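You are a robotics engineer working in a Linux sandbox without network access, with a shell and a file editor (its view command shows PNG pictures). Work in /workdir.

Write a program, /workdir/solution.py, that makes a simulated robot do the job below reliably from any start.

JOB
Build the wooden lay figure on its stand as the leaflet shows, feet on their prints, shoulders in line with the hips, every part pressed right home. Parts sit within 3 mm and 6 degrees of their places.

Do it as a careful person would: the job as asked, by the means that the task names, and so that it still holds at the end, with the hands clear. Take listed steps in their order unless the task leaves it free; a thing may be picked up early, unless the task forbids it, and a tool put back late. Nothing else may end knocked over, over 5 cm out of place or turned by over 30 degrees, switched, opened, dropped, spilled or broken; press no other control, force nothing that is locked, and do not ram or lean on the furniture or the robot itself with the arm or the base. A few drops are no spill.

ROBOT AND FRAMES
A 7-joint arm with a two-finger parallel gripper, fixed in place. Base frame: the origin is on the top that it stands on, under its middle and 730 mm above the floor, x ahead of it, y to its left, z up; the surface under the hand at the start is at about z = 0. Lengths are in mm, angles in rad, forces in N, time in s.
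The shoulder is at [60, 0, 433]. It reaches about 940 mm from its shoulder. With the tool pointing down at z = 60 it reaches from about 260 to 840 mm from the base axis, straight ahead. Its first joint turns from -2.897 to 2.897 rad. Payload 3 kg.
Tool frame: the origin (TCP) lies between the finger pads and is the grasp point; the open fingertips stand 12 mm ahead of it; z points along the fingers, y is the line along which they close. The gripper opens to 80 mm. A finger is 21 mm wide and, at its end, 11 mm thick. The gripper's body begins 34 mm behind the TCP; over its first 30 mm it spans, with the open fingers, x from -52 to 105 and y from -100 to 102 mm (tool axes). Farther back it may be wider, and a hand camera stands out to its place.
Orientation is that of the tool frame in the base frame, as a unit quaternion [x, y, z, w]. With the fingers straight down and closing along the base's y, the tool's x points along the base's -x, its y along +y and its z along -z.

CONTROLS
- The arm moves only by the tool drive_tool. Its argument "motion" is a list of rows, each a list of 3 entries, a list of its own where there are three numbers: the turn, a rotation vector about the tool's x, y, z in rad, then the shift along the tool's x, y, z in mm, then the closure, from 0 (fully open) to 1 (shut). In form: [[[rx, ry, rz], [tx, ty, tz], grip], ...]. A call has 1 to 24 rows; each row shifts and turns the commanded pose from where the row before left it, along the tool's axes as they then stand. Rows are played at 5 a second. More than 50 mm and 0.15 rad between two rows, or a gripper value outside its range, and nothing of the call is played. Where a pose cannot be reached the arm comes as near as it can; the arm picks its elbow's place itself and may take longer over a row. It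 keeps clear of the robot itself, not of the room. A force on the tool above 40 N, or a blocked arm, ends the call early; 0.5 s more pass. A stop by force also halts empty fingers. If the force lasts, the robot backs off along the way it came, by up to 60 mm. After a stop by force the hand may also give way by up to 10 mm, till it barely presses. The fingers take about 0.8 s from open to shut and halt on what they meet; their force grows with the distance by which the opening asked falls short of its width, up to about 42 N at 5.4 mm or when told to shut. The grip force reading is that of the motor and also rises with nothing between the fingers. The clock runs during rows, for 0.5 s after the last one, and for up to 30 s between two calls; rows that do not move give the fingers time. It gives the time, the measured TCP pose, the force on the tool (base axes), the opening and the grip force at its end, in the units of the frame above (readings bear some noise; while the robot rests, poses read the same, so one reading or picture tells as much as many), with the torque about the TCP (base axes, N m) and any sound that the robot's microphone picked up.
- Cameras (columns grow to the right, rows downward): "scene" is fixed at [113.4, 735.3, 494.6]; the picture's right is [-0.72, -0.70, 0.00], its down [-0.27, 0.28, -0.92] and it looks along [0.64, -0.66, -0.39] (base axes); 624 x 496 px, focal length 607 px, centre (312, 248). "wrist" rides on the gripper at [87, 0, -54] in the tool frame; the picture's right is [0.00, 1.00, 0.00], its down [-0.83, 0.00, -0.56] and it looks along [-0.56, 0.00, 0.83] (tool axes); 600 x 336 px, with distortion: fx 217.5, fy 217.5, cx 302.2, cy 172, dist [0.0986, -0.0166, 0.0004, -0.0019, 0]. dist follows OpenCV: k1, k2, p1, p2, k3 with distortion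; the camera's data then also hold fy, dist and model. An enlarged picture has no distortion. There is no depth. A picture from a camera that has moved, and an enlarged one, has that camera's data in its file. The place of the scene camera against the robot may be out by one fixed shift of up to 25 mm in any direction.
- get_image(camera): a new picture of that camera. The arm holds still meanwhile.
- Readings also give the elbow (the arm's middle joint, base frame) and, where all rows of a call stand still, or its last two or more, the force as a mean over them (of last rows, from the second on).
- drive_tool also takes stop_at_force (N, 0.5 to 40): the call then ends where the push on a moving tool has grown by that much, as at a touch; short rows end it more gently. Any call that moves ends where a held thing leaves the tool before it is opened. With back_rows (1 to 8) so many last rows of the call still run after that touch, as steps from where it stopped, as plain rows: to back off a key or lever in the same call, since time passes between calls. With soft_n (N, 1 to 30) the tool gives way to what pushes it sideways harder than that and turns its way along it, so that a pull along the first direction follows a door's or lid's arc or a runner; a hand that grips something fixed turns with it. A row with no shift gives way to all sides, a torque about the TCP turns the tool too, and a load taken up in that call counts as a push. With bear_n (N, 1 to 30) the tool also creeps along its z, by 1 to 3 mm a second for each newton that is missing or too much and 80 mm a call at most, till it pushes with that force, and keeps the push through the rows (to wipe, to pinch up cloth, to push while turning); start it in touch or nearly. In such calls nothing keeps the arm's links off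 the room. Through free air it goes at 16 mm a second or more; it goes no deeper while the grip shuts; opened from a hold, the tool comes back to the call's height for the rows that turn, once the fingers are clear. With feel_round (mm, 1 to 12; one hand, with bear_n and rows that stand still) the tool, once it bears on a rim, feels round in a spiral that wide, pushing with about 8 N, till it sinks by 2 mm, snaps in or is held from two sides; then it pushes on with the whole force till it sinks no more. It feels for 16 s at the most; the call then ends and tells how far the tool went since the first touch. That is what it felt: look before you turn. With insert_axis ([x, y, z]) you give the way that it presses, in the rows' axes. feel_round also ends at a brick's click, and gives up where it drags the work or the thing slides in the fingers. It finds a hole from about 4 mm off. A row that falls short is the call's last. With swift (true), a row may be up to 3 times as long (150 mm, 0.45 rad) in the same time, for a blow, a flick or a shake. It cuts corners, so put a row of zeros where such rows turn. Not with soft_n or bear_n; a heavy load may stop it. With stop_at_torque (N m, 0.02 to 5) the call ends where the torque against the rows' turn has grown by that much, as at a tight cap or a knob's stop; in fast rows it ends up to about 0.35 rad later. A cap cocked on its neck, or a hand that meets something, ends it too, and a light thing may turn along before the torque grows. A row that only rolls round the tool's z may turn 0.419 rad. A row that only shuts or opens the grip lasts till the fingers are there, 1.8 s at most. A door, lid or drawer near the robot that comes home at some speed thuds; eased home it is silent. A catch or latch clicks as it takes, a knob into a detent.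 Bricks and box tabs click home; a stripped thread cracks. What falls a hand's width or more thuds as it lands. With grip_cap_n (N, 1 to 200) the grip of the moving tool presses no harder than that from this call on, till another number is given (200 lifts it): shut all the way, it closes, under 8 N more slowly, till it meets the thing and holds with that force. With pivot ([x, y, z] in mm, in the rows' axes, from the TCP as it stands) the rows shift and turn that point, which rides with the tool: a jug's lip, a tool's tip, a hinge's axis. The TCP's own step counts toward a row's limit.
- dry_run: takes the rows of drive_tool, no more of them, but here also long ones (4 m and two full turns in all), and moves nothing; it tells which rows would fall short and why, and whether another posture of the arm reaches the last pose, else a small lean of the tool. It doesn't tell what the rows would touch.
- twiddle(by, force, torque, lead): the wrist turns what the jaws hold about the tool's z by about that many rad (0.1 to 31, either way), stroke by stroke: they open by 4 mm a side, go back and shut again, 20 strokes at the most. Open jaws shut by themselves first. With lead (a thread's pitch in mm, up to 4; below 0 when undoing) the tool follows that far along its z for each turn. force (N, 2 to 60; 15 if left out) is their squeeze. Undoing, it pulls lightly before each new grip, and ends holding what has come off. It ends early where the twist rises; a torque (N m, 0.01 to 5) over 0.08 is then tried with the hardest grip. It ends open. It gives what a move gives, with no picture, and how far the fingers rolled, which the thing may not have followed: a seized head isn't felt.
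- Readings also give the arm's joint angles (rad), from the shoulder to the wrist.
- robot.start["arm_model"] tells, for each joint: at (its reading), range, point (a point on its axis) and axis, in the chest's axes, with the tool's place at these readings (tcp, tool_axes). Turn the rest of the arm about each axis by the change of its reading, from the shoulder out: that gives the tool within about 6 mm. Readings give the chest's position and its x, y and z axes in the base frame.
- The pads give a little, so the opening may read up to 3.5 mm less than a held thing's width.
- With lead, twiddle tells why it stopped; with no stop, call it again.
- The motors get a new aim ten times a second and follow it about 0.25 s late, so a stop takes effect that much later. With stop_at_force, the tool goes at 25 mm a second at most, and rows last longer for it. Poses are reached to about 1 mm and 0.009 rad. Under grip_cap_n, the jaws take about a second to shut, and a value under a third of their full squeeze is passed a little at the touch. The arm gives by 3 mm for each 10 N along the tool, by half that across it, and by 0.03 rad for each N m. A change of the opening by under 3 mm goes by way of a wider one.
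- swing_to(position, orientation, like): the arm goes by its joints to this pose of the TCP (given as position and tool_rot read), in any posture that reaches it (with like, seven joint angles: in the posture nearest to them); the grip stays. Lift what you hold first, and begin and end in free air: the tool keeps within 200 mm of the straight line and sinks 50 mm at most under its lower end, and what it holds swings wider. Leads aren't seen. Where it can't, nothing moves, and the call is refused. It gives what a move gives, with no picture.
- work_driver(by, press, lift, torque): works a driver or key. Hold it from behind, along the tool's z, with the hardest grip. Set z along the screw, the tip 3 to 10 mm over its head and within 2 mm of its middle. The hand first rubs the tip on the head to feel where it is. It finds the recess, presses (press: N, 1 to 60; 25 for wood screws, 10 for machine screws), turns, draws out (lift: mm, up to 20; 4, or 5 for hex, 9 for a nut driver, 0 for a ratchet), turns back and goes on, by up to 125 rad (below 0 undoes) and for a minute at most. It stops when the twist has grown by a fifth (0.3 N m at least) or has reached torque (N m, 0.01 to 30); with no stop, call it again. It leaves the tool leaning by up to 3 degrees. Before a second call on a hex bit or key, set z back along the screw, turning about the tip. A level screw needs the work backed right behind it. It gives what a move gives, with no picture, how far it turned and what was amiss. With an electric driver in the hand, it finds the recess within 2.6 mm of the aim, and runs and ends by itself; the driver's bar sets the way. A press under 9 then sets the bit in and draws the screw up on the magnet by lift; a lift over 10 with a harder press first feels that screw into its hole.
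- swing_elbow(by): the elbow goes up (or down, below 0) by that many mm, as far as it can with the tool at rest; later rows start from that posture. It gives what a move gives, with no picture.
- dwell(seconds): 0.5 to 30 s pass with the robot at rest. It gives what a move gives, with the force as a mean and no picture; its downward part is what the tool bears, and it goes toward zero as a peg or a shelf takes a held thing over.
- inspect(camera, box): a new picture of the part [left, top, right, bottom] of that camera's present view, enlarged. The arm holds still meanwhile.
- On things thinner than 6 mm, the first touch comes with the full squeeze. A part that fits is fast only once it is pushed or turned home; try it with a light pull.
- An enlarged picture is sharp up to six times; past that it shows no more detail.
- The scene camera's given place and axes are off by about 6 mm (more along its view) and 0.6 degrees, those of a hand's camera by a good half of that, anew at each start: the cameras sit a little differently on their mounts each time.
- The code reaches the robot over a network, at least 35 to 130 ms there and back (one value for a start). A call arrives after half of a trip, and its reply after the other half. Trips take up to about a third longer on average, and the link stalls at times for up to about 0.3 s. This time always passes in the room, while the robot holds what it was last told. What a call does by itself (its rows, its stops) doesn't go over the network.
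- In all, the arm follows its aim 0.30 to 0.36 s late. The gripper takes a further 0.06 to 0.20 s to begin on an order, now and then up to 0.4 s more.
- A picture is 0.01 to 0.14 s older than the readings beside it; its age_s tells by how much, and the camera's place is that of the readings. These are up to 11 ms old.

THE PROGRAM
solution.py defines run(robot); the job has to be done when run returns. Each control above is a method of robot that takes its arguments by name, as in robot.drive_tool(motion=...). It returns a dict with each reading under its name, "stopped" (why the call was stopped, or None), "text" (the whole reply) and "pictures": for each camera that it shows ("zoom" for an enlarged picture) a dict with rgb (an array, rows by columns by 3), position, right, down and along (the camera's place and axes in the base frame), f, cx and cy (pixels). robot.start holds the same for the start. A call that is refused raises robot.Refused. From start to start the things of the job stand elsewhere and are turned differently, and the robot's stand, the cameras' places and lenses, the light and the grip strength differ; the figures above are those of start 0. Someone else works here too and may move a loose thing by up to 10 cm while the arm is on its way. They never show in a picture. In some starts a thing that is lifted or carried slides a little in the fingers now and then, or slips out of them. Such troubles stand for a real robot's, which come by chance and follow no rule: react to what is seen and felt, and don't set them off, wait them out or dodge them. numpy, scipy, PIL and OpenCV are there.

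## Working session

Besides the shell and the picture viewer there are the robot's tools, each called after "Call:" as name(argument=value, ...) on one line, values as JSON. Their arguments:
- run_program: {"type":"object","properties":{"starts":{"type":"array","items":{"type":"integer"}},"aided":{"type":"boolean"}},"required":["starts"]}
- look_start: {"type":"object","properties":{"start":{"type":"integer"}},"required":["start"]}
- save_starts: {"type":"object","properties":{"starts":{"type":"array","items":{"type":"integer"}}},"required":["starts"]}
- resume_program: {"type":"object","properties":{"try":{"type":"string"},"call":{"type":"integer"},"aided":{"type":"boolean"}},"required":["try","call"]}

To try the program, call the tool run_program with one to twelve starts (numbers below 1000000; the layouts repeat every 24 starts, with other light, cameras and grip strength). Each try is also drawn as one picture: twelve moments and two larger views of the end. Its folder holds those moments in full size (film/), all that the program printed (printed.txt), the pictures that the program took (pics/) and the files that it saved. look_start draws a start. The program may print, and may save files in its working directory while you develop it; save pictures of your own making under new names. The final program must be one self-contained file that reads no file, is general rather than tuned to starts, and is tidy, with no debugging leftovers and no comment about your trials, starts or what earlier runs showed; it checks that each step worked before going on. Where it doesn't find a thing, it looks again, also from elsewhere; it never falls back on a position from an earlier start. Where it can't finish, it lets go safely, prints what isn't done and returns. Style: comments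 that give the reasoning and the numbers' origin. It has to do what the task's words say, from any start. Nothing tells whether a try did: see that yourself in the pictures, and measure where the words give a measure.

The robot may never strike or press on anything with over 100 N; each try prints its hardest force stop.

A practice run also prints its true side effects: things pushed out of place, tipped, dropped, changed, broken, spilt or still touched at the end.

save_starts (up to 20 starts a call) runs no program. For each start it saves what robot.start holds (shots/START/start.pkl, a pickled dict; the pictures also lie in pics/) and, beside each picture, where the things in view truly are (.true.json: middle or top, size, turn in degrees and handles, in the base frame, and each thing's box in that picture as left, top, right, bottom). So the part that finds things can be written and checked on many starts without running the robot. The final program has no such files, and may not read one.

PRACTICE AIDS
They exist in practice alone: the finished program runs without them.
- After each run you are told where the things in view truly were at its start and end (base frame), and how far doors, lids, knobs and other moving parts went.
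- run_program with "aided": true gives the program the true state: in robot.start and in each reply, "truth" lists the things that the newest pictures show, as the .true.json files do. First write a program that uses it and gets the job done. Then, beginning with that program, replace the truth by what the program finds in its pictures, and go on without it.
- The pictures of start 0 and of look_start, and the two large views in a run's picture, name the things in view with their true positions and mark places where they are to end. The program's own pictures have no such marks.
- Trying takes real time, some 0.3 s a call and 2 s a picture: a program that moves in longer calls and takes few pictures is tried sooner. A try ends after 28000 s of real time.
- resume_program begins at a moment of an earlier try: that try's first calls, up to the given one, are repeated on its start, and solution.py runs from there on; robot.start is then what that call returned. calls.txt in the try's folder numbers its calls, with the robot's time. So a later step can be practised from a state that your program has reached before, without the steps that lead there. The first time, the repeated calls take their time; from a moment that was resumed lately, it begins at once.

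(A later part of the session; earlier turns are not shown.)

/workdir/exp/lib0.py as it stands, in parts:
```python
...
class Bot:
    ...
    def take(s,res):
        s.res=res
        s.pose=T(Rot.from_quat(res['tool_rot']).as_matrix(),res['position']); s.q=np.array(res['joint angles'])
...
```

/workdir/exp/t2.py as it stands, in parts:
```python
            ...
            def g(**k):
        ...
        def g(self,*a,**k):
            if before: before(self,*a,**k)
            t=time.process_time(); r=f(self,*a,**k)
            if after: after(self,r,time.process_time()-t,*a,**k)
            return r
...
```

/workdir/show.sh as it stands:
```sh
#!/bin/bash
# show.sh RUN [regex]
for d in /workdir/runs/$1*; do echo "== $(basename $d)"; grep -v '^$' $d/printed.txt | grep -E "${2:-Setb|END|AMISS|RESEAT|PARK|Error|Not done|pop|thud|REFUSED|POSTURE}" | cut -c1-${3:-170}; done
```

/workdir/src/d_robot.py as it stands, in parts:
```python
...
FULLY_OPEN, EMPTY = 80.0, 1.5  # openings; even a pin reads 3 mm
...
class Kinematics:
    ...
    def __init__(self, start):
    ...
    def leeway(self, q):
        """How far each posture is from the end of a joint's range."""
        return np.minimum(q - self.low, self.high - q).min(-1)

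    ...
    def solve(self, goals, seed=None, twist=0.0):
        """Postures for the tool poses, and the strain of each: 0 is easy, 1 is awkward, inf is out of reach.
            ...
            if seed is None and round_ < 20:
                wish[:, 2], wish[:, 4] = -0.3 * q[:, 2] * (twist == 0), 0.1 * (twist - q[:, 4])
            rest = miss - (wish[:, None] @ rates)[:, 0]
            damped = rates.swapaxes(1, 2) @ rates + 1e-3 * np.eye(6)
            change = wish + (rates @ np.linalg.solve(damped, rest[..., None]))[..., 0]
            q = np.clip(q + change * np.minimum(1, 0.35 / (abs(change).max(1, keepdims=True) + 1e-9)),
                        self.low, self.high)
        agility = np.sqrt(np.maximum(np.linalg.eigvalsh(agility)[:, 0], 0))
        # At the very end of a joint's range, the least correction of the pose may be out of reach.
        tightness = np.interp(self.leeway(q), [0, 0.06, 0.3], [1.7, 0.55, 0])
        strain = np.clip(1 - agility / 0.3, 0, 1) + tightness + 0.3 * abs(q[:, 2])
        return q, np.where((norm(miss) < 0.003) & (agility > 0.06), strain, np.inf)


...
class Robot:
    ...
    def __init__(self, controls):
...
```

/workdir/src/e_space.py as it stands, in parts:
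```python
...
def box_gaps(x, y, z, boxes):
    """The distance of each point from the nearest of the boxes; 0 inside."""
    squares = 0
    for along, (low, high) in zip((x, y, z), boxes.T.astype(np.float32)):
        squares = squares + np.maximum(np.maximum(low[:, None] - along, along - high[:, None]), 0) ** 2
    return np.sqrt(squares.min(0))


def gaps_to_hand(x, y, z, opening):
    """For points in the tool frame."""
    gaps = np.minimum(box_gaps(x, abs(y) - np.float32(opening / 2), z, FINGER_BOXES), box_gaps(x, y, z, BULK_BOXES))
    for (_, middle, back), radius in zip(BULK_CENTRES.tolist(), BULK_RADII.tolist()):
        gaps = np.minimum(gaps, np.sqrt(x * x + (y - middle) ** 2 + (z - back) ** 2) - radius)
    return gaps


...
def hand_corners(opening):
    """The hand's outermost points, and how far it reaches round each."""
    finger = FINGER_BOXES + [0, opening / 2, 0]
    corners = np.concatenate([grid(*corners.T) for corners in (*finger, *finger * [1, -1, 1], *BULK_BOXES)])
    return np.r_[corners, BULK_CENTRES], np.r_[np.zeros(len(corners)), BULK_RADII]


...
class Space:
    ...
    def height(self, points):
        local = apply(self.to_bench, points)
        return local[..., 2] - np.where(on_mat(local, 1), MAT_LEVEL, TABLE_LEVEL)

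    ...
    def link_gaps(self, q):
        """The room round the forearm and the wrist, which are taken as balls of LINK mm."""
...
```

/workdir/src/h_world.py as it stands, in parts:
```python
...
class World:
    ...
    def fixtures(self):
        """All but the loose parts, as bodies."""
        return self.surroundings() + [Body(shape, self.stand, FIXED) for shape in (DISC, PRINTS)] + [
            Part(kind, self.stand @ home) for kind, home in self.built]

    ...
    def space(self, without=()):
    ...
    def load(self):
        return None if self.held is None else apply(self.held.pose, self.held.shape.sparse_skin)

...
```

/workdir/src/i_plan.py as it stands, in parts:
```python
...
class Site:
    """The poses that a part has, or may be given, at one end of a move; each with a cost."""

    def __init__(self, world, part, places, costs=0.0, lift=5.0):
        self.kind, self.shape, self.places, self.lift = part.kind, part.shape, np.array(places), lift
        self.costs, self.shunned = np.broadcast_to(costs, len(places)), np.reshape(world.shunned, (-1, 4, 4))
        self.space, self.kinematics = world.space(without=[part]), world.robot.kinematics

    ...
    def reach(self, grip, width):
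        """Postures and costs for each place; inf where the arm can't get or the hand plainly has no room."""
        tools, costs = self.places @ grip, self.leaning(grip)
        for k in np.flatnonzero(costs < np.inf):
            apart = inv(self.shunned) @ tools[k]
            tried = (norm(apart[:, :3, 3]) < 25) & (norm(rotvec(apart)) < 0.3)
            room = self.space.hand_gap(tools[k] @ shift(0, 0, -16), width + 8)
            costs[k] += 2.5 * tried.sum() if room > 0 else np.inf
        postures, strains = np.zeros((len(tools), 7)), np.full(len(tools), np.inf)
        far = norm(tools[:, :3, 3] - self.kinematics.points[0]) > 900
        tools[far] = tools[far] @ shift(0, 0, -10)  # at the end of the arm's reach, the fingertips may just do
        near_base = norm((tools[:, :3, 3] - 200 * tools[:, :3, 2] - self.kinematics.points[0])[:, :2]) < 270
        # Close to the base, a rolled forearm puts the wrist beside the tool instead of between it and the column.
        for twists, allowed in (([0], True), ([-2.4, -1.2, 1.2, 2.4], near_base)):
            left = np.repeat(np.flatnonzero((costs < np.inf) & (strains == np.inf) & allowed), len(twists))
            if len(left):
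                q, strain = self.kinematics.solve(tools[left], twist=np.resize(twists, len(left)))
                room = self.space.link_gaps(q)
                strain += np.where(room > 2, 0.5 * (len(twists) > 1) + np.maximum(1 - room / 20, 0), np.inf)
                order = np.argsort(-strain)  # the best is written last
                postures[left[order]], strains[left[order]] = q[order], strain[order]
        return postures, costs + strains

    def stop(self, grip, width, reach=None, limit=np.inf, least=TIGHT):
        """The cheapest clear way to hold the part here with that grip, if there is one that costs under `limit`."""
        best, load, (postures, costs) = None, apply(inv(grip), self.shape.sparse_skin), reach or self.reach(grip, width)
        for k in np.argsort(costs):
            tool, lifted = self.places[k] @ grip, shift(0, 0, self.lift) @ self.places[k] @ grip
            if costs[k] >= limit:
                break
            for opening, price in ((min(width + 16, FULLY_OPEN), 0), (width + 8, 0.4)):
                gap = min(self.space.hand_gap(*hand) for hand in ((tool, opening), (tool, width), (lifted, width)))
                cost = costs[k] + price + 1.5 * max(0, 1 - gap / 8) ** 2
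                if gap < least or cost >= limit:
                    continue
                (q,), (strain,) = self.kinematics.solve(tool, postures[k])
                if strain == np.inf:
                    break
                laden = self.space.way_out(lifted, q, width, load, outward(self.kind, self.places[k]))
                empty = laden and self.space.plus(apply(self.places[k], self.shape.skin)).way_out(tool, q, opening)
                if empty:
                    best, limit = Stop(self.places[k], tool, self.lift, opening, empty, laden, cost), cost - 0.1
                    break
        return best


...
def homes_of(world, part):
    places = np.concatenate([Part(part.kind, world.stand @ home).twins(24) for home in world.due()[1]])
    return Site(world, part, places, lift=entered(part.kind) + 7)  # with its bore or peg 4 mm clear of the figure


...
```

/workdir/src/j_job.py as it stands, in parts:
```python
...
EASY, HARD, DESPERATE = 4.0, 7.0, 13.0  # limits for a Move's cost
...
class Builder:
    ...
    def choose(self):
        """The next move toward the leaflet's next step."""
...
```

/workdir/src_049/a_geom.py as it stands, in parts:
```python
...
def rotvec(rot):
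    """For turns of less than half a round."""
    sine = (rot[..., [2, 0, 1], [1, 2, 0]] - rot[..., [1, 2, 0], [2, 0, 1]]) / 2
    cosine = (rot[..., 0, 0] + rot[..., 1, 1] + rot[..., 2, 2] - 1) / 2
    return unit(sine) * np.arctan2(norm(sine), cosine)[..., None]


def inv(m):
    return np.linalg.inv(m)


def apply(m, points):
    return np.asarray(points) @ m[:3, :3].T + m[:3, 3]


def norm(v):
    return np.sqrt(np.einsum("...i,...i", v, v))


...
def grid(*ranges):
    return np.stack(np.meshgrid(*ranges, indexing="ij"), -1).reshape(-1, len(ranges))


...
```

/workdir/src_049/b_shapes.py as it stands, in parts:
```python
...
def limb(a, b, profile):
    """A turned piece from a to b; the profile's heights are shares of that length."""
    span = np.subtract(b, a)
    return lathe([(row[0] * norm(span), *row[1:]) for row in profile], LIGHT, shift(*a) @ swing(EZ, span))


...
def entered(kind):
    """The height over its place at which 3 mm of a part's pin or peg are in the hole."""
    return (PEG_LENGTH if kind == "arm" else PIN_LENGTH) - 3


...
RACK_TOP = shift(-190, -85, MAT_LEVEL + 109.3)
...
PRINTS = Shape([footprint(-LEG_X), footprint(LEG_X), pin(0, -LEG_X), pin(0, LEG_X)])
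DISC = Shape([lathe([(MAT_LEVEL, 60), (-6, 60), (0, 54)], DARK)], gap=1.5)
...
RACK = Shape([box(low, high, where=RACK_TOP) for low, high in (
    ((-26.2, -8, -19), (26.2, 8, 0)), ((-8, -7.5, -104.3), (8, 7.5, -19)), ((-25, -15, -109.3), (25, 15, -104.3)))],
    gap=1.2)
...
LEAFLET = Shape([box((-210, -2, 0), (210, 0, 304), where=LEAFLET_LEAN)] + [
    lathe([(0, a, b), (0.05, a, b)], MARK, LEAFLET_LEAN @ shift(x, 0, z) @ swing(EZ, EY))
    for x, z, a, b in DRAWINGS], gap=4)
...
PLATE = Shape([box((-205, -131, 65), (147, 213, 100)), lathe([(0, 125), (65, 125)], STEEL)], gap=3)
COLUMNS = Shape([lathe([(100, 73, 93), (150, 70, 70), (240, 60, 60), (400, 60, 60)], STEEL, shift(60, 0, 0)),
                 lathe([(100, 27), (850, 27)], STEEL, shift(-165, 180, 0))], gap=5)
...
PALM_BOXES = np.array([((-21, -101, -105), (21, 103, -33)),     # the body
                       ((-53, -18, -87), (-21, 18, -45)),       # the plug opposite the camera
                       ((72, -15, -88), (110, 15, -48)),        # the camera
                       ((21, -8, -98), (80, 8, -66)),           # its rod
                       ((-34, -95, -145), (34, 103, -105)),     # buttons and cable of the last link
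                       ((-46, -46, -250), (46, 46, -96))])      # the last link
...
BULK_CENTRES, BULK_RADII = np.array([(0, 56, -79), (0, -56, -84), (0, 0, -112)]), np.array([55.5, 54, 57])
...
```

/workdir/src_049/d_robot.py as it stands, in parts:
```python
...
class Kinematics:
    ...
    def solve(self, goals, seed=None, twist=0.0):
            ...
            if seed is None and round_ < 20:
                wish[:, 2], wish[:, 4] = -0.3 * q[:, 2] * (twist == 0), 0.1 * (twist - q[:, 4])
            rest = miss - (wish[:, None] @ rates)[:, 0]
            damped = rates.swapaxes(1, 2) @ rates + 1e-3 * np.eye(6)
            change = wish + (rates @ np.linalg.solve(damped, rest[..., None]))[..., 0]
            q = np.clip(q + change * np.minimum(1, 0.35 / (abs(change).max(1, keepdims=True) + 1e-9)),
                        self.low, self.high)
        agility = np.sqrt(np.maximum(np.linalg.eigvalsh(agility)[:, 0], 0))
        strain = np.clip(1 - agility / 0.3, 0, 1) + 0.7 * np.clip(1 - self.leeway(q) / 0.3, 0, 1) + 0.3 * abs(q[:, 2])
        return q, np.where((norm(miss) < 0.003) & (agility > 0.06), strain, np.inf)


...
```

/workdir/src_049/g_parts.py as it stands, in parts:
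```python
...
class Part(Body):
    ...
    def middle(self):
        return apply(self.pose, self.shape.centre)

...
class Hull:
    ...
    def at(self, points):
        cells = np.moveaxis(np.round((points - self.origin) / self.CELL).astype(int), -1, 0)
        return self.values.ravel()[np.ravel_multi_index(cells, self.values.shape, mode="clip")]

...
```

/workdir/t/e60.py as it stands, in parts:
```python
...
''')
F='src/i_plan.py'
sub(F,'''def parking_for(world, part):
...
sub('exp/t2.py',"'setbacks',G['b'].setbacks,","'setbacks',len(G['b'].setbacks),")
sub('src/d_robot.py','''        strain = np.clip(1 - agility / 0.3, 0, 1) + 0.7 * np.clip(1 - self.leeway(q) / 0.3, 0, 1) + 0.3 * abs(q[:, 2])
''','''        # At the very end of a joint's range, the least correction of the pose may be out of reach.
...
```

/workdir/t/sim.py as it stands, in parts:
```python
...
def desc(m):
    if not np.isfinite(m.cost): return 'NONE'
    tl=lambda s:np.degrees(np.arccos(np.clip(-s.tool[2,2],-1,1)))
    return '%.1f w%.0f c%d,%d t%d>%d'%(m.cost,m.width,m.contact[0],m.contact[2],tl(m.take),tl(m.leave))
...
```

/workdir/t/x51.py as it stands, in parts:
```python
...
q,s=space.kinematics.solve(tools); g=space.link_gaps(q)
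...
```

```bash
cd /workdir && ./show.sh 051_start151 '.' 200 | sed -n '/#9[0-9] .*FETCH\|#10[0-9] .*FETCH/,/#2[0-9][0-9] /p' | cut -c1-180 | head -24; ./show.sh 051_start146 'FETCH chest|refit|stopped \(|survey' 150 | tail -14 | head -9; for L in 0 1 2; do for f in runs/04[78]_start*; do n=${f##*start}; if [ $((n%24)) = $L ]; then echo $f; grep -h "FETCH foot" $f/printed.txt | cut -c1-120; fi; done; done; ./show.sh 051_start14[456] 'FETCH foot' 120
```

```text
#361 t659 FETCH chest [170. 304.  35.] cost 1.1 w34 c0,5 t35>34 skew 0 to [411. 410. 213.]
#368 t674   refit 0.80 [-0.3 -0.4  0.4]
#400 t730   refit 0.69 [ 0.5 -0.9 -0.3]
Setback: a move was stopped (stopped in row 6: the force on the tool changed by as much as was asked; the commanded pose now lies on the row's line, a
#442 t794 survey 13s 4 of 4 strays 0 head[272 501] neck[234 336] arm[309 189] arm_[423 205]
#449 t827   refit 0.54 [-0.5 -0.4  0.1]
#485 t901   refit 0.74 [ 0.2 -0.5 -0.3]
Setback: a move was stopped (stopped in row 6: the force on the tool changed by as much as was asked; the commanded pose now lies on the row's line, a
#524 t957 survey 12s 3 of 3 strays 0 head[272 501] neck[234 335] arm_[423 205]
runs/047_start120
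#57 t97 FETCH foot [735.  92.  24.] cost 0.8 w15 c0,8 t0>0 skew 0 to [616. 100.  29.]
#96 t175 FETCH foot [758. -21.  25.] cost 0.8 w15 c0,8 t1>0 skew 0 to [615. 100.  28.]
runs/047_start121
#47 t62 FETCH foot [441. 596.   8.] cost 3.4 w15 c-6,8 t6>55 skew 0 to [281. 328.  13.]
#89 t202 FETCH foot [271. 322.  24.] cost 0.8 w15 c0,8 t0>0 skew 0 to [491. 349.  29.]
#119 t280 FETCH foot [656. 588.  24.] cost 7.0 w5 c-6,8 t27>23 skew 14 to [491. 350.  29.]
#153 t368 FETCH foot [257. 326.  24.] cost 0.8 w15 c0,8 t0>0 skew 0 to [470. 329.  28.]
runs/047_start122
#56 t106 FETCH foot [550. 673.  24.] cost 3.1 w15 c-3,8 t23>23 skew 0 to [420. 420.  28.]
#92 t198 FETCH foot [178. 423.  23.] cost 0.8 w15 c0,8 t0>0 skew 0 to [400. 400.  28.]
== 051_start144
#45 t56 FETCH foot [735.  92.  24.] cost 0.8 w15 c0,8 t0>0 skew 0 to [616. 100.  28.]
#81 t144 FETCH foot [758. -21.  24.] cost 0.8 w15 c0,8 t0>0 skew 0 to [616. 100.  28.]
== 051_start145
#54 t97 FETCH foot [441. 596.   8.] cost 3.5 w15 c-6,8 t5>55 skew 0 to [291. 317.  13.]
#100 t218 FETCH foot [282. 312.  24.] cost 0.8 w15 c0,8 t0>0 skew 0 to [491. 350.  28.]
#140 t304 FETCH foot [655. 588.  24.] cost 7.0 w5 c-6,8 t26>23 skew 14 to [290. 294.   8.]
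== 051_start146
#54 t106 FETCH foot [550. 674.  24.] cost 3.6 w5 c-6,8 t23>23 skew 0 to [420. 420.  29.]
#95 t204 FETCH foot [178. 424.  23.] cost 0.8 w15 c0,8 t0>0 skew 0 to [400. 399.  28.]
```

```bash
cd /workdir && grep -v '^$' runs/051_start151/printed.txt | sed -n '12,34p' | cut -c1-190; echo; grep -v '^$' runs/051_start146/printed.txt | grep -A4 -E '^#39[0-9] .*FETCH|^#44[0-9] .*FETCH|^#4[78][0-9] .*FETCH' | cut -c1-150; echo;  grep -v '^$' runs/051_start152/printed.txt | grep -E '^#(6[0-9]|7[0-9]|8[0-9]|9[0-9]|1[0-2][0-9]) |^#(69[0-9]|70[0-9]|80[0-9]|81[0-9]) ' | grep -v survey | cut -c1-170
```

```text
#73 t166   measure 0.68 slide [-0.7 -0.2  0.8] [ 0.6 -0.7  0.8] w 13.2 fig 0.68/178 stand [ 0.1  0.4 -0.3] y0.3
#80 t171   measure 0.70 slide [-0.8 -0.2  0.8] [ 0.5 -0.5  1. ] w 13.2 fig 0.66/176 stand [ 0.1  0.6 -0.5] y0.2
#81 t175     . drive_tool stopped in row 14: the force on the tool changed b F [0.3, -0.2, -2.5] w 13.2 ['heard: snap']
#84 t179   press True 0.2:0,-0,-2 0.2:-1,-0,3 0.2:-3,-1,8
#88 t184   judge base 0.63 foot 0.67/164 [ 0.4 -0.2  0.3] 0.9 
#88 t184   HOME foot 1 open 0
#88 t184   TRUE foot[13.9  9.6 15.1] y0.8 t0.0
#88 t184 choose cpu 25
#88 t184 FETCH thigh [848.  55.  45.] cost 0.2 w23 c0,2 t23>23 skew 0 to [375. 225.   8.]
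#93 t215   refit 0.73 [-0.2 -0.4  0.2]
#98 t226   lifted w 21.2
#100 t226   measure 0.71 slide [-0.4 -0.   0.2] [-0.3  0.   0.9] w 21.2 
#100 t226   PARK
#108 t246     . drive_tool stopped in row 6: the force on the tool changed by F [-0.4, -0.3, -0.2] w 21.2 []
#110 t251 choose cpu 27
#110 t251 FETCH foot [873. 113.  24.] cost 5.3 w15 c3,8 t18>12 skew 14 to [566. 100.  28.]
#116 t290   refit 0.76 [ 0.6  0.1 -0.5]
#119 t295     . drive_tool stopped in row 3: the force on the tool passed its F [-1.3, -0.3, 2.0] w 12.9 []
#120 t296     . drive_tool  F [-0.8, -2.0, 4.3] w 12.8 []
#122 t303 TROUBLE
Setback: the foot is caught.
#149 t339   judge base 0.64 foot 0.70/330 [ 0.1 -0.2  0.3] 0.8 
#149 t339 survey 13s 12 of 12 strays 0 chest[591  -1] pelvis[282  95] thigh[820 140] shin[873 235] head[366  56] shin[586 263] neck[473 212] waist[442 -34] foot[875 112] arm[352  15] arm_[52

#393 t709 FETCH arm [422. 205.  15.] cost 6.3 w14 c-6,8 t3>0 skew 28 to [453. 313.  17.]
#400 t730   refit 0.69 [ 0.5 -0.9 -0.3]
#401 t732     . drive_tool stopped in row 6: the force on the tool changed by F [0.0, 0.1, 1.0] w 42.4 []
#401 t732 TROUBLE
Setback: a move was stopped (stopped in row 6: the force on the tool changed by as much as was asked; the commanded pose now lies on the row's line, a
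--
#442 t794 FETCH arm [309. 189.  73.] cost 1.2 w18 c6,2 t22>23 skew 0 to [399. 397. 258.]
#449 t827   refit 0.54 [-0.5 -0.4  0.1]
#454 t838   lifted w 16.2
#456 t838   measure 0.75 slide [ 0.5 -0.1 -0.4] [-0.6 -3.1 -2.2] w 16.2 
#456 t838   mount cost 0.1 tilt 21
--
#478 t865 FETCH arm [423. 205.  15.] cost 9.5 w14 c0,8 t6>0 skew 42 to [453. 314.  17.]
#485 t901   refit 0.74 [ 0.2 -0.5 -0.3]
#486 t903     . drive_tool stopped in row 6: the force on the tool changed by F [0.3, -0.1, 1.4] w 45.3 []
#486 t903 TROUBLE
Setback: a move was stopped (stopped in row 6: the force on the tool changed by as much as was asked; the commanded pose now lies on the row's line, a

#65 t146   refit 0.69 [-0.4 -0.1 -0.1]
#71 t158   lifted w 12.6
#73 t158   measure 0.68 slide [ 0.4 -0.1  0.6] [1.2 0.  0.6] w 12.6 
#73 t158   mount cost 0.2 tilt 12
#78 t164   measure 0.72 slide [ 0.5 -0.1  0.6] [ 0.8 -0.3  0.4] w 12.6 
#81 t169   measure 0.75 slide [ 0.4 -0.1  0.6] [ 0.7 -0.   0.3] w 12.6 fig 0.67/194 stand [-0.6 -0.  -0.3] y0.1
#86 t177     . drive_tool  F [2.2, -0.5, -0.7] w 12.6 ['heard: snap']
#89 t181   press True 0.0:2,-0,-1 0.0:-1,-1,5 0.0:1,-1,7
#93 t187   judge base 0.63 foot 0.67/178 [0.2 0.  0.2] 0.8 
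#93 t187   HOME foot 1 open 0
#93 t187   TRUE foot[15.4 10.1 14.6] y-0.9 t0.0
#93 t187 FETCH foot [502. 350.  15.] cost 1.0 w15 c0,8 t0>0 skew 0 to [515. 150.  28.]
#97 t196   refit 0.71 [-0.6 -0.1 -0.2]
#101 t207   lifted w 12.7
#103 t207   measure 0.75 slide [ 0.5 -0.1 -0.7] [ 2.9 -0.1  0.2] w 12.7 
#103 t207   mount cost 0.2 tilt 3
#111 t221   measure 0.76 slide [ 1.2 -0.2  2.6] [20.6 -0.6 -3.7] w 12.7 
#114 t230   measure 0.76 slide [ 1.2 -0.2  2.7] [20.7  0.  -4.3] w 12.7 fig 0.67/169 stand [-0.2  0.2 -0.3] y0.1
#115 t233     . drive_tool stopped in row 10: the force on the tool changed b F [0.7, -0.2, 1.4] w 12.7 []
#117 t235   press False 9.1:1,-0,1 8.6:0,-0,3 7.7:-1,-0,5
#121 t238   measure 0.77 slide [ 1.3 -0.2  2.5] [20.8 -0.3 -4.1] w 12.7 fig 0.65/168 stand [-0.1  0.1 -0.4] y0.0
#122 t241     . drive_tool stopped in row 10: the force on the tool changed b F [-0.4, -1.0, 1.3] w 12.7 []
#124 t244   press False 8.9:-0,-1,1 9.0:-0,-1,3 8.5:0,-1,4
#128 t246   measure 0.77 slide [ 1.3 -0.2  2.5] [20.6 -0.4 -4.3] w 12.7 fig 0.65/167 stand [-0.5 -0.  -0.4] y0.0
#691 t1230     . drive_tool stopped in row 4: the force on the tool changed by F [0.0, -0.4, 0.6] w 12.1 []
#810 t1433   judge base 0.75 foot 0.64/195 [1.1 0.5 0.5] 3.2 | foot 0.62/211 [ 0.6 -0.   0.3] 1.7 | shin 0.81/243 [0.8 0.6 0.3] 0.5 | shin 0.72/279 [0.3 0.2 0.4] 0.3 | th
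#810 t1433 FETCH head [427. 121.  25.] cost 1.0 w25 c3,2 t13>12 skew 0 to [529. 150. 274.]
#816 t1460   refit 0.86 [-0.9 -1.   0.3]
#817 t1462     . drive_tool stopped in row 7: the force on the tool changed by F [0.4, 0.3, 0.5] w 41.3 []
#817 t1462 TROUBLE
```

```bash
cd /workdir && cat > t/f2.py <<'E'
from t.ev import *
from t.sim import desc
for r,c,xy in (('051_start146',54,(550,674)),('051_start151',110,(873,113)),('051_start161',50,(611,631)),('051_start145',140,(655,588))):
    w,_=at(r,c,'fetch'); K=w.robot.kinematics
    p=min((p for p in w.loose if p.kind=='foot'),key=lambda p:norm(p.middle()[:2]-xy))
    for name,plan in (('home',homing),('park',parking)):
        m=plan(w,p,HARD)
        if m.cost<np.inf:
            qt=K.solve(m.take.tool,m.take.empty[1])[0]; ql=K.solve(m.leave.tool,m.leave.empty[1])[0]
            print(r,name,desc(m),'take %.2f leeway %.2f'%(m.take.cost,K.leeway(qt)[0]),qt[0],'leave %.2f leeway %.2f'%(m.leave.cost,K.leeway(ql)[0]),flush=True)
        else: print(r,name,'none')
E
timeout 560 ./py t/f2.py
```

```text
051_start146 home 3.6 w5 c-6,8 t23>23 take 0.43 leeway 0.26 [ 0.97  1.42 -0.04  0.9  -0.06  0.42 -2.97] leave 0.20 leeway 0.90
051_start146 park 3.6 w5 c-6,8 t23>23 take 0.43 leeway 0.26 [ 0.97  1.42 -0.04  0.9  -0.06  0.42 -2.97] leave 0.15 leeway 0.54
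051_start151 home 5.3 w15 c3,8 t18>12 take 1.88 leeway 0.15 [0.09 1.53 0.08 0.65 0.17 0.71 0.19] leave 0.10 leeway 0.87
051_start151 park 5.3 w15 c3,8 t18>12 take 1.88 leeway 0.15 [0.09 1.53 0.08 0.65 0.17 0.71 0.19] leave 0.09 leeway 0.48
051_start161 home 4.1 w15 c-6,7 t34>34 take 0.94 leeway 0.14 [ 0.93  1.54 -0.19  0.79 -0.24  0.27 -2.46] leave 1.98 leeway 0.01
051_start161 park 2.4 w15 c-6,7 t34>34 take 0.94 leeway 0.14 [ 0.93  1.54 -0.19  0.79 -0.24  0.27 -2.46] leave 0.27 leeway 0.57
051_start145 home none
051_start145 park 7.0 w5 c-6,8 t26>23 take 1.48 leeway 0.13 [ 0.81  1.55 -0.04  0.67 -0.06  0.47 -3.46] leave 0.11 leeway 0.57
```

```bash
cd /workdir && cat > t/e61.py <<'E'
from t.edit import *
sub('src/d_robot.py','''        # At the very end of a joint's range, the least correction of the pose may be out of reach.
        tightness = np.interp(self.leeway(q), [0, 0.06, 0.3], [1.7, 0.55, 0])
        strain = np.clip(1 - agility / 0.3, 0, 1) + tightness + 0.3 * abs(q[:, 2])
''','''        strain = np.clip(1 - agility / 0.3, 0, 1) + 0.7 * np.clip(1 - self.leeway(q) / 0.3, 0, 1) + 0.3 * abs(q[:, 2])
''')
F='src/i_plan.py'
sub(F,'''    def __init__(self, world, part, places, costs=0.0, lift=5.0):
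        self.kind, self.shape, self.places, self.lift = part.kind, part.shape, np.array(places), lift
''','''    def __init__(self, world, part, places, costs=0.0, lift=5.0, spare=0.0):
        """A posture costs more if it doesn't leave each joint `spare` rad of its range."""
        self.kind, self.shape, self.places, self.lift, self.spare = part.kind, part.shape, np.array(places), lift, spare
''')
sub(F,'''                order = np.argsort(-strain)  # the best is written last
''','''                strain += self.kinematics.leeway(q) < self.spare
                order = np.argsort(-strain)  # the best is written last
''')
sub(F,'''    return Site(world, part, places, lift=entered(part.kind) + 7)  # with its bore or peg 4 mm clear of the figure''',
'''    # It hovers with its bore or peg 4 mm clear of the figure, and the hand makes up for 2 degrees or so of swivel.
    return Site(world, part, places, lift=entered(part.kind) + 7, spare=0.04)''')
E
./py t/e61.py && timeout 560 ./py t/f2.py
```

```text
051_start146 home 3.6 w5 c-6,8 t23>23 take 0.43 leeway 0.26 [ 0.97  1.42 -0.04  0.9  -0.06  0.42 -2.97] leave 0.20 leeway 0.90
051_start146 park 3.6 w5 c-6,8 t23>23 take 0.43 leeway 0.26 [ 0.97  1.42 -0.04  0.9  -0.06  0.42 -2.97] leave 0.15 leeway 0.54
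051_start151 home 5.3 w15 c3,8 t18>12 take 1.89 leeway 0.15 [0.09 1.53 0.08 0.65 0.17 0.71 0.19] leave 0.10 leeway 0.87
051_start151 park 5.3 w15 c3,8 t18>12 take 1.89 leeway 0.15 [0.09 1.53 0.08 0.65 0.17 0.71 0.19] leave 0.09 leeway 0.48
051_start161 home 4.2 w15 c-6,7 t34>34 take 0.94 leeway 0.14 [ 0.93  1.54 -0.19  0.79 -0.24  0.27 -2.46] leave 2.08 leeway 0.01
051_start161 park 2.4 w15 c-6,7 t34>34 take 0.94 leeway 0.14 [ 0.93  1.54 -0.19  0.79 -0.24  0.27 -2.46] leave 0.27 leeway 0.57
051_start145 home none
051_start145 park none
```

```bash
cd /workdir && cat > t/f3.py <<'E'
from t.ev import *
for r,c in (('051_start146',401),('051_start146',486),('051_start152',817)):
    w,_=at(r,c,'trouble'); R=w.robot; g=w.shunned[-1]
    print(r,c,'short (tool frame)',np.round(apply(inv(R.tool),g[:3,3]),1),'open',R.opening,'q',R.q)
    corners,radii=hand_corners(R.opening); sp=w.space()
    print('   table gap %.1f'%(sp.height(apply(R.tool,corners))-radii).min(),'links %.1f'%sp.link_gaps(R.q[None])[0])
    for b in w.fixtures()+w.loose:
        P=apply(inv(R.tool)@b.pose,b.shape.skin); gg=gaps_to_hand(*P.T,R.opening)
        if gg.min()<14: print('   ',getattr(b,'kind',None) or [n for n,s in (('rack',RACK),('leaflet',LEAFLET),('disc',DISC),('prints',PRINTS),('plate',PLATE),('col',COLUMNS)) if s is b.shape],'%.1f'%gg.min(),np.round(P[gg.argmin()]))
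E
./py t/f3.py;  grep -v '^$' runs/051_start152/printed.txt | grep -E '^#(8[2-9][0-9]) ' | grep -E 'FETCH|survey|refit' | cut -c1-140;  grep -v '^$' runs/051_start146/printed.txt | grep -E '^#(5[2-9][0-9]) ' | grep -E 'FETCH|refit' | cut -c1-140
```

```text
051_start146 401 short (tool frame) [ 0.7 -0.7  9.1] open 42.4 q [ 0.45  0.7   0.07  2.48  0.03 -0.08  1.03]
   table gap 10.3 links 30.0
    ['rack'] 9.5 [ 79. -24. -85.]
    ['leaflet'] 12.7 [ -43. -103.  -25.]
    arm 1.0 [  8. -23.  13.]
051_start146 486 short (tool frame) [-0.6 -0.6  8.8] open 45.3 q [ 0.35  0.7   0.14  2.48  0.06 -0.1   1.2 ]
   table gap 10.0 links 30.0
    ['rack'] 8.7 [ 63. -56. -80.]
    arm 0.2 [  7. -31.  13.]
051_start152 817 short (tool frame) [-0.1  1.   4.3] open 41.3 q [-0.04  0.73  0.23  2.64 -0.06 -0.34 -0.83]
   table gap 13.4 links 24.0
    ['rack'] 4.8 [ 72.  20. -79.]
    head 7.0 [ 2. 14.  7.]
#855 t1515 survey 11s 1 of 1 strays 0 head[427 120]
#855 t1515 FETCH head [427. 120.  26.] cost 1.7 w25 c0,2 t55>56 skew 0 to [529. 150. 274.]
#861 t1537   refit 0.89 [-0.4 -0.1 -0.3]
#524 t957 FETCH arm [423. 205.  15.] cost 9.8 w15 c3,10 t13>15 skew 28 to [194. 401.  17.]
#530 t997   refit 0.67 [-0.2 -0.3 -0.5]
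#597 t1117 FETCH arm [242. 418.  16.] cost 5.3 w14 c6,7 t3>90 skew 0 to [424. 422. 258.]
```

```bash
cd /workdir && grep -n -B3 -A14 "^FINGER_BOXES" src/b_shapes.py; grep -n -A6 "^RACK" src/b_shapes.py | head -30; ls runs/051_start152/film; cat >> t/f3.py <<'E'
P=apply(inv(R.tool)@w.bench,RACK.skin); gg=gaps_to_hand(*P.T,R.opening); k=np.argsort(gg)[:60:6]; print(np.c_[P[k],gg[k]].round(1))
E
./py t/f3.py | tail -10
```

```text
133-GROOVE = 2.5  # where the two V grooves of a pad cross, along z
134-HALF_TURN = turn([0, 0, np.pi])
135-# Boxes (low corner, high corner). A finger is given for y > 0, with its pad's face at y = 0.
136:FINGER_BOXES = np.array([((-9.8, 0, -7.5), (9.8, 15, 9.5)),     # the pad
137-                         ((-7, 0, 9.5), (7, 15, 12.3)),         # its tip, between the cut corners
138-                         ((-10.5, 6.5, -14), (10.5, 21, -7.5)),  # the slant
139-                         ((-11, 10, -36), (11, 26, -14))])
140-TIP_EDGE = np.array([7, 0, 12.3])  # the middle of one of the two long edges that the shut fingertips make
141-PALM_BOXES = np.array([((-21, -101, -105), (21, 103, -33)),     # the body
142-                       ((-53, -18, -87), (-21, 18, -45)),       # the plug opposite the camera
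143-                       ((72, -15, -88), (110, 15, -48)),        # the camera
144-                       ((21, -8, -98), (80, 8, -66)),           # its rod
145-                       ((-34, -95, -145), (34, 103, -105)),     # buttons and cable of the last link
146-                       ((-46, -46, -250), (46, 46, -96))])      # the last link
147-FINGER = Shape([box(*b) for b in FINGER_BOXES + [[-0.3], [0.3]]], gap=4)
148-PALM = Shape([box(*b) for b in PALM_BOXES], gap=20)
149-# The body touches things sooner than it looks; its bulk was measured by feel, as a box and three balls.
150-BULK_BOXES = np.r_[[((-33, -101, -105), (33, 103, -33))], PALM_BOXES[1:]]
105:RACK_TOP = shift(-190, -85, MAT_LEVEL + 109.3)
106:RACK_SLOTS = [RACK_TOP @ turn(a * EZ) @ shift(SHOULDER_X, 0, 0) for a in (0, np.pi)]
107-PRINTS = Shape([footprint(-LEG_X), footprint(LEG_X), pin(0, -LEG_X), pin(0, LEG_X)])
108-DISC = Shape([lathe([(MAT_LEVEL, 60), (-6, 60), (0, 54)], DARK)], gap=1.5)
109-MAT = Shape([box((*MAT_LOW, TABLE_LEVEL), (*MAT_HIGH, MAT_LEVEL))], gap=4)
110-MAT_RIM = MAT.points[MAT.points[:, 2] == MAT_LEVEL]
111:RACK = Shape([box(low, high, where=RACK_TOP) for low, high in (
112-    ((-26.2, -8, -19), (26.2, 8, 0)), ((-8, -7.5, -104.3), (8, 7.5, -19)), ((-25, -15, -109.3), (25, 15, -104.3)))],
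113-    gap=1.2)
114-STUDS = Shape([lathe([(0, 2.2), (7, 2.2)], STEEL, shift(x, y, MAT_LEVEL))
115-               for x, y in (*itertools.product((140, 225), (105, 20, -70)), (75, -110), (-225, 30))])
116-
117-# The leaflet leans back by 30 degrees; its origin is the middle of its lower edge. Its two darkest drawings
00_0s.png
01_37s.png
02_107s.png
03_179s.png
04_256s.png
05_363s.png
06_571s.png
07_795s.png
08_1033s.png
09_1212s.png
10_1426s.png
11_1624s.png
[[ 71.7  19.8 -79.4   4.8]
 [ 54.5  28.6 -95.    6.8]
 [ 56.5  28.4 -85.7   7.7]
 [ 68.7  20.  -93.3   8. ]
 [ 57.5  28.3 -81.    8.4]
 [ 60.   32.4 -81.5   9. ]
 [ 58.5  28.2 -76.4   9.3]
 [ 57.9  29.  -95.7   9.8]
 [ 60.2  24.9 -96.2  10. ]
 [ 59.9  34.9 -96.   10.3]]
```

```bash
cd /workdir && cat > t/camgap.py <<'E'
from t.ev import *
import re
for f in sorted(glob.glob('runs/04[0-8]_start*/log.pkl')+glob.glob('runs/051_start*/log.pkl')):
    r=f.split('/')[1]; D=pickle.load(open(f,'rb')); ev=[e for e in D['ev'] if e[0]!='truth']
    for i,e in enumerate(ev):
        if e[0]!='refit' or not e[2]['shunned']: continue
        st=e[2]; g=st['shunned'][-1]; nxt=ev[i+1]
        for name,shape,where in (('rack',RACK,st['bench']),('leaflet',LEAFLET,st['leaflet'])):
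            if where is None: continue
            P=apply(inv(g)@where,shape.skin); gg=box_gaps(*P.T,PALM_BOXES[2:4])
            if gg.min()<(9 if name=='rack' else 11): print(r,e[1],name,'%.1f'%gg.min(),np.round(P[gg.argmin()]),nxt[0],nxt[1]-e[1])
E
./py t/camgap.py
```

```text
040_start13 474 rack 8.3 [ 70.  23. -46.] measure 7
040_start21 348 rack 8.1 [115. -22. -87.] measure 6
042_start133 483 rack 5.9 [ 71.  21. -51.] measure 6
047_start120 361 rack 7.0 [ 89. -17. -41.] measure 10
047_start124 538 rack 5.0 [ 77. -20. -87.] measure 9
047_start127 374 rack 4.8 [ 65. -13. -68.] measure 8
048_start140 486 rack 8.8 [ 71.  23. -90.] trouble 1
051_start148 560 rack 5.1 [ 79. -20. -74.] measure 10
051_start151 418 rack 6.6 [ 74. -22. -57.] measure 7
051_start152 816 rack 5.5 [ 71.  20. -84.] trouble 1
051_start157 484 rack 7.0 [ 70.  22. -48.] measure 10
051_start165 612 rack 4.2 [ 84.  17. -44.] measure 6
```

```bash
cd /workdir && grep -v '^$' runs/048_start140/printed.txt | grep -E -A1 '^#(47[5-9]|48[0-9]) ' | cut -c1-170 | head -12; cat > t/f4.py <<'E'
from t.ev import *
import matplotlib; matplotlib.use('Agg'); import matplotlib.pyplot as plt
E
python3 -c "import matplotlib" 2>&1; cat > t/f4.py <<'E'
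from t.ev import *
for r,c in (('048_start140',487),('051_start152',817)):
    w,_=at(r,c,'trouble'); R=w.robot; g=w.shunned[-1]
    print(r,'short',np.round(apply(inv(R.tool),g[:3,3]),1),R.q,'links',w.space().link_gaps(R.q[None]))
    print(np.round(apply(inv(R.tool)@w.bench@RACK_TOP,grid([-26.2,26.2],[-8,8],[-19,0]))))
    for b in w.fixtures()+w.loose:
        P=apply(inv(R.tool)@b.pose,b.shape.skin); gg=gaps_to_hand(*P.T,R.opening)
        if gg.min()<25: print('   ',getattr(b,'kind',None),'%.1f'%gg.min(),np.round(P[gg.argmin()]))
E
./py t/f4.py; sed -n 150,156p src/b_shapes.py
```

```text
#475 t838   press True -0.1:1,-1,2 -0.1:0,-1,5 -0.1:-1,0,3 -0.1:-1,-0,9
#479 t843   judge base 0.61 neck 0.78/190 [-0.1 -0.   0.2] 0.3 
#479 t843   HOME neck 12 open 0
#479 t843   TRUE piece[  0.2   0.1 242.7] y-57.5 t0.0
#479 t843 FETCH head [479. 105.  26.] cost 3.8 w25 c0,2 t11>0 skew 14 to [580. 150. 273.]
#486 t870   refit 0.87 [-0.3  0.1 -0.7]
#487 t872     . drive_tool stopped in row 7: the force on the tool changed by F [1.1, -0.2, 0.7] w 46.7 []
#487 t872 TROUBLE
Setback: a move was stopped (stopped in row 7: the force on the tool changed by as much as was asked; the commanded pose now lies on the row's line, as far along as the t
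Traceback (most recent call last):
  File "<string>", line 1, in <module>
    import matplotlib
ModuleNotFoundError: No module named 'matplotlib'
048_start140 short [-0.1 -1.1  5.8] [ 0.58  0.74 -0.23  2.53  0.06 -0.26 -0.84] links [19.21]
[[ 88.  73. -78.]
 [ 88.  69. -96.]
 [ 73.  78. -79.]
 [ 73.  74. -98.]
 [ 69.  25. -68.]
 [ 69.  21. -86.]
 [ 54.  30. -69.]
 [ 54.  26. -88.]]
    None 4.7 [ 56.  34. -72.]
    None 23.9 [-26. -47.  25.]
    shin 20.8 [-65. -77. -53.]
    thigh 13.1 [-61. -83. -83.]
    pelvis 22.4 [ -59.  -91. -117.]
    arm 12.8 [ -51.  -58. -168.]
    head 9.7 [  1. -14.   7.]
051_start152 short [-0.1  1.   4.3] [-0.04  0.73  0.23  2.64 -0.06 -0.34 -0.83] links [24.01]
[[  99.   64.  -85.]
 [  95.   65. -103.]
 [  86.   73.  -82.]
 [  82.   73. -100.]
 [  72.   20.  -79.]
 [  68.   20.  -98.]
 [  59.   28.  -76.]
 [  54.   29.  -95.]]
    None 4.8 [ 72.  20. -79.]
    None 16.0 [-22. -41.  18.]
    head 7.0 [ 2. 14.  7.]
BULK_BOXES = np.r_[[((-33, -101, -105), (33, 103, -33))], PALM_BOXES[1:]]
BULK_CENTRES, BULK_RADII = np.array([(0, 56, -79), (0, -56, -84), (0, 0, -112)]), np.array([55.5, 54, 57])
KNUCKLE = Shape([ball((0, 0, 0), 62, STEEL)], gap=20)  # a row of these makes up the forearm and the wrist


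def hand_blockers(view):
    """The parts of the robot that may hide things in a view, each with its pose."""
```

```bash
cd /workdir && cat > t/camgap2.py <<'E'
from t.ev import *
for f in sorted(glob.glob('runs/0[345]*_start*/log.pkl')):
    r=f.split('/')[1]
    if r<'036': continue
    D=pickle.load(open(f,'rb')); ev=[e for e in D['ev'] if e[0]!='truth']
    for i,e in enumerate(ev):
        if e[0]!='refit' or not e[2].get('shunned'): continue
        st=e[2]; g=st['shunned'][-1]; nxt=ev[i+1]
        for name,shape,where in (('rack',RACK,st['bench']),('leaflet',LEAFLET,st['leaflet'])):
            if where is None: continue
            P=apply(inv(g)@where,shape.skin); P[:,1]
            for s in (1,-1):
                Q=P*[1,s,1]; gg=box_gaps(*Q.T,np.array([((30,0,-100),(72,22,-70))]))
                if gg.min()<12: print(r,e[1],name,s,'%.1f'%gg.min(),np.round(P[gg.argmin()]),'ball %.1f'%(norm(P-BULK_CENTRES[(1-s)//2])-BULK_RADII[(1-s)//2]).min(),nxt[0],nxt[1]-e[1])
E
./py t/camgap2.py
```

```text
041_start100 811 rack -1 10.3 [ 74. -32. -71.] ball 14.6 measure 10
041_start98 394 rack -1 6.6 [ 71. -29. -98.] ball 6.5 measure 9
042_start103 339 rack -1 6.1 [ 59. -28. -71.] ball 5.2 measure 10
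047_start120 502 rack -1 3.3 [ 66. -25. -81.] ball 6.6 measure 9
047_start122 389 rack -1 7.9 [ 71. -30. -98.] ball 6.0 trouble 8
047_start124 538 rack -1 0.0 [ 70. -22. -80.] ball 13.9 measure 9
047_start125 523 leaflet -1 10.5 [ 73. -33. -77.] ball 12.1 measure 7
047_start127 374 rack -1 0.0 [ 51. -19. -71.] ball 4.3 measure 8
048_start140 486 rack 1 1.5 [ 71.  23. -90.] ball 4.9 trouble 1
051_start146 400 rack -1 3.9 [ 71. -26. -94.] ball 12.5 trouble 1
051_start146 530 rack -1 5.7 [  71.  -28. -101.] ball 7.3 measure 7
051_start148 560 rack -1 0.2 [ 72. -22. -74.] ball 15.6 measure 10
051_start151 418 rack -1 0.6 [ 70. -23. -70.] ball 11.3 measure 7
051_start152 816 rack 1 0.0 [ 71.  20. -84.] ball 7.4 trouble 1
```

```bash
cd /workdir && cat > t/e62.py <<'E'
from t.edit import *
sub('src/b_shapes.py','''# The body touches things sooner than it looks; its bulk was measured by feel, as a box and three balls.
BULK_BOXES = np.r_[[((-33, -101, -105), (33, 103, -33))], PALM_BOXES[1:]]
''','''# The body, and one side of the camera's rod, touch things sooner than it looks. Their bulk was measured by feel, as
# two boxes and three balls.
BULK_BOXES = np.r_[[((-33, -101, -105), (33, 103, -33)), ((30, 0, -102), (76, 27, -66))], PALM_BOXES[1:]]
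''')
F='src/i_plan.py'
sub(F,'''        best, load, (postures, costs) = None, apply(inv(grip), self.shape.sparse_skin), reach or self.reach(grip, width)
        for k in np.argsort(costs):
''','''        best, load, (postures, costs) = None, apply(inv(grip), self.shape.sparse_skin), reach or self.reach(grip, width)
        # An open finger must not come down on the part itself, as it might on an arm's other limb.
        openings = [(opening, price) for opening, price in ((min(width + 16, FULLY_OPEN), 0), (width + 8, 0.4))
                    if gaps_to_hand(*apply(inv(grip), self.shape.skin).T, opening).min() > 0.5]
        for k in np.argsort(costs):
''')
sub(F,'''            for opening, price in ((min(width + 16, FULLY_OPEN), 0), (width + 8, 0.4)):
''','''            for opening, price in openings:
''')
E
./py t/e62.py && ./build.sh && python3 t/lint.py && cat > t/f5.py <<'E'
from t.ev import *
from t.sim import desc
r,c=sys.argv[1],int(sys.argv[2])
w,_=at(r,c,'fetch'); w.shunned=[]
b=Builder.__new__(Builder); b.world=w; b.robot=w.robot; b.looked_ahead=True
t=time.time(); m=b.choose(); print(r,m.part.kind,np.round(m.part.middle()),desc(m),'skew %.0f'%np.degrees(norm(rotvec(inv(m.first)@m.final))),m.take.opening,np.round(m.leave.place[:3,3]),'%.0fs'%(time.time()-t))
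E
(./py t/f5.py 051_start146 393; ./py t/f5.py 051_start152 810 ) & (./py t/f5.py 048_start140 479; ./py t/f5.py 051_start146 478); wait
```

```text
2265 solution.py
unused ['run']
2260 def run(robot):
051_start146 arm [422. 205.  15.] 7.0 w15 c0,10 t3>0 skew 42 54.46169837597372 [476. 247.  17.] 8s
051_start152 head [427. 121.  25.] 1.5 w25 c3,2 t10>12 skew 0 41.3 [529. 150. 274.] 1s
048_start140 head [479. 105.  26.] 4.1 w25 c0,5 t17>12 skew 14 47.061084879416036 [580. 150. 273.] 15s
051_start146 arm [423. 205.  15.] 7.4 w15 c0,10 t6>0 skew 42 54.46169837597372 [453. 314.  17.] 18s
```

```bash
cd /workdir && rm -rf src_052 && cp -r src src_052 && (seq 0 23 | OMP_NUM_THREADS=1 nice -n 15 xargs -P 1 -n1 ./py t/sim2.py > v/sim_new2.txt 2>&1 &) ; cat src/*.py | cmp - solution.py
```

```text
(no output)
```

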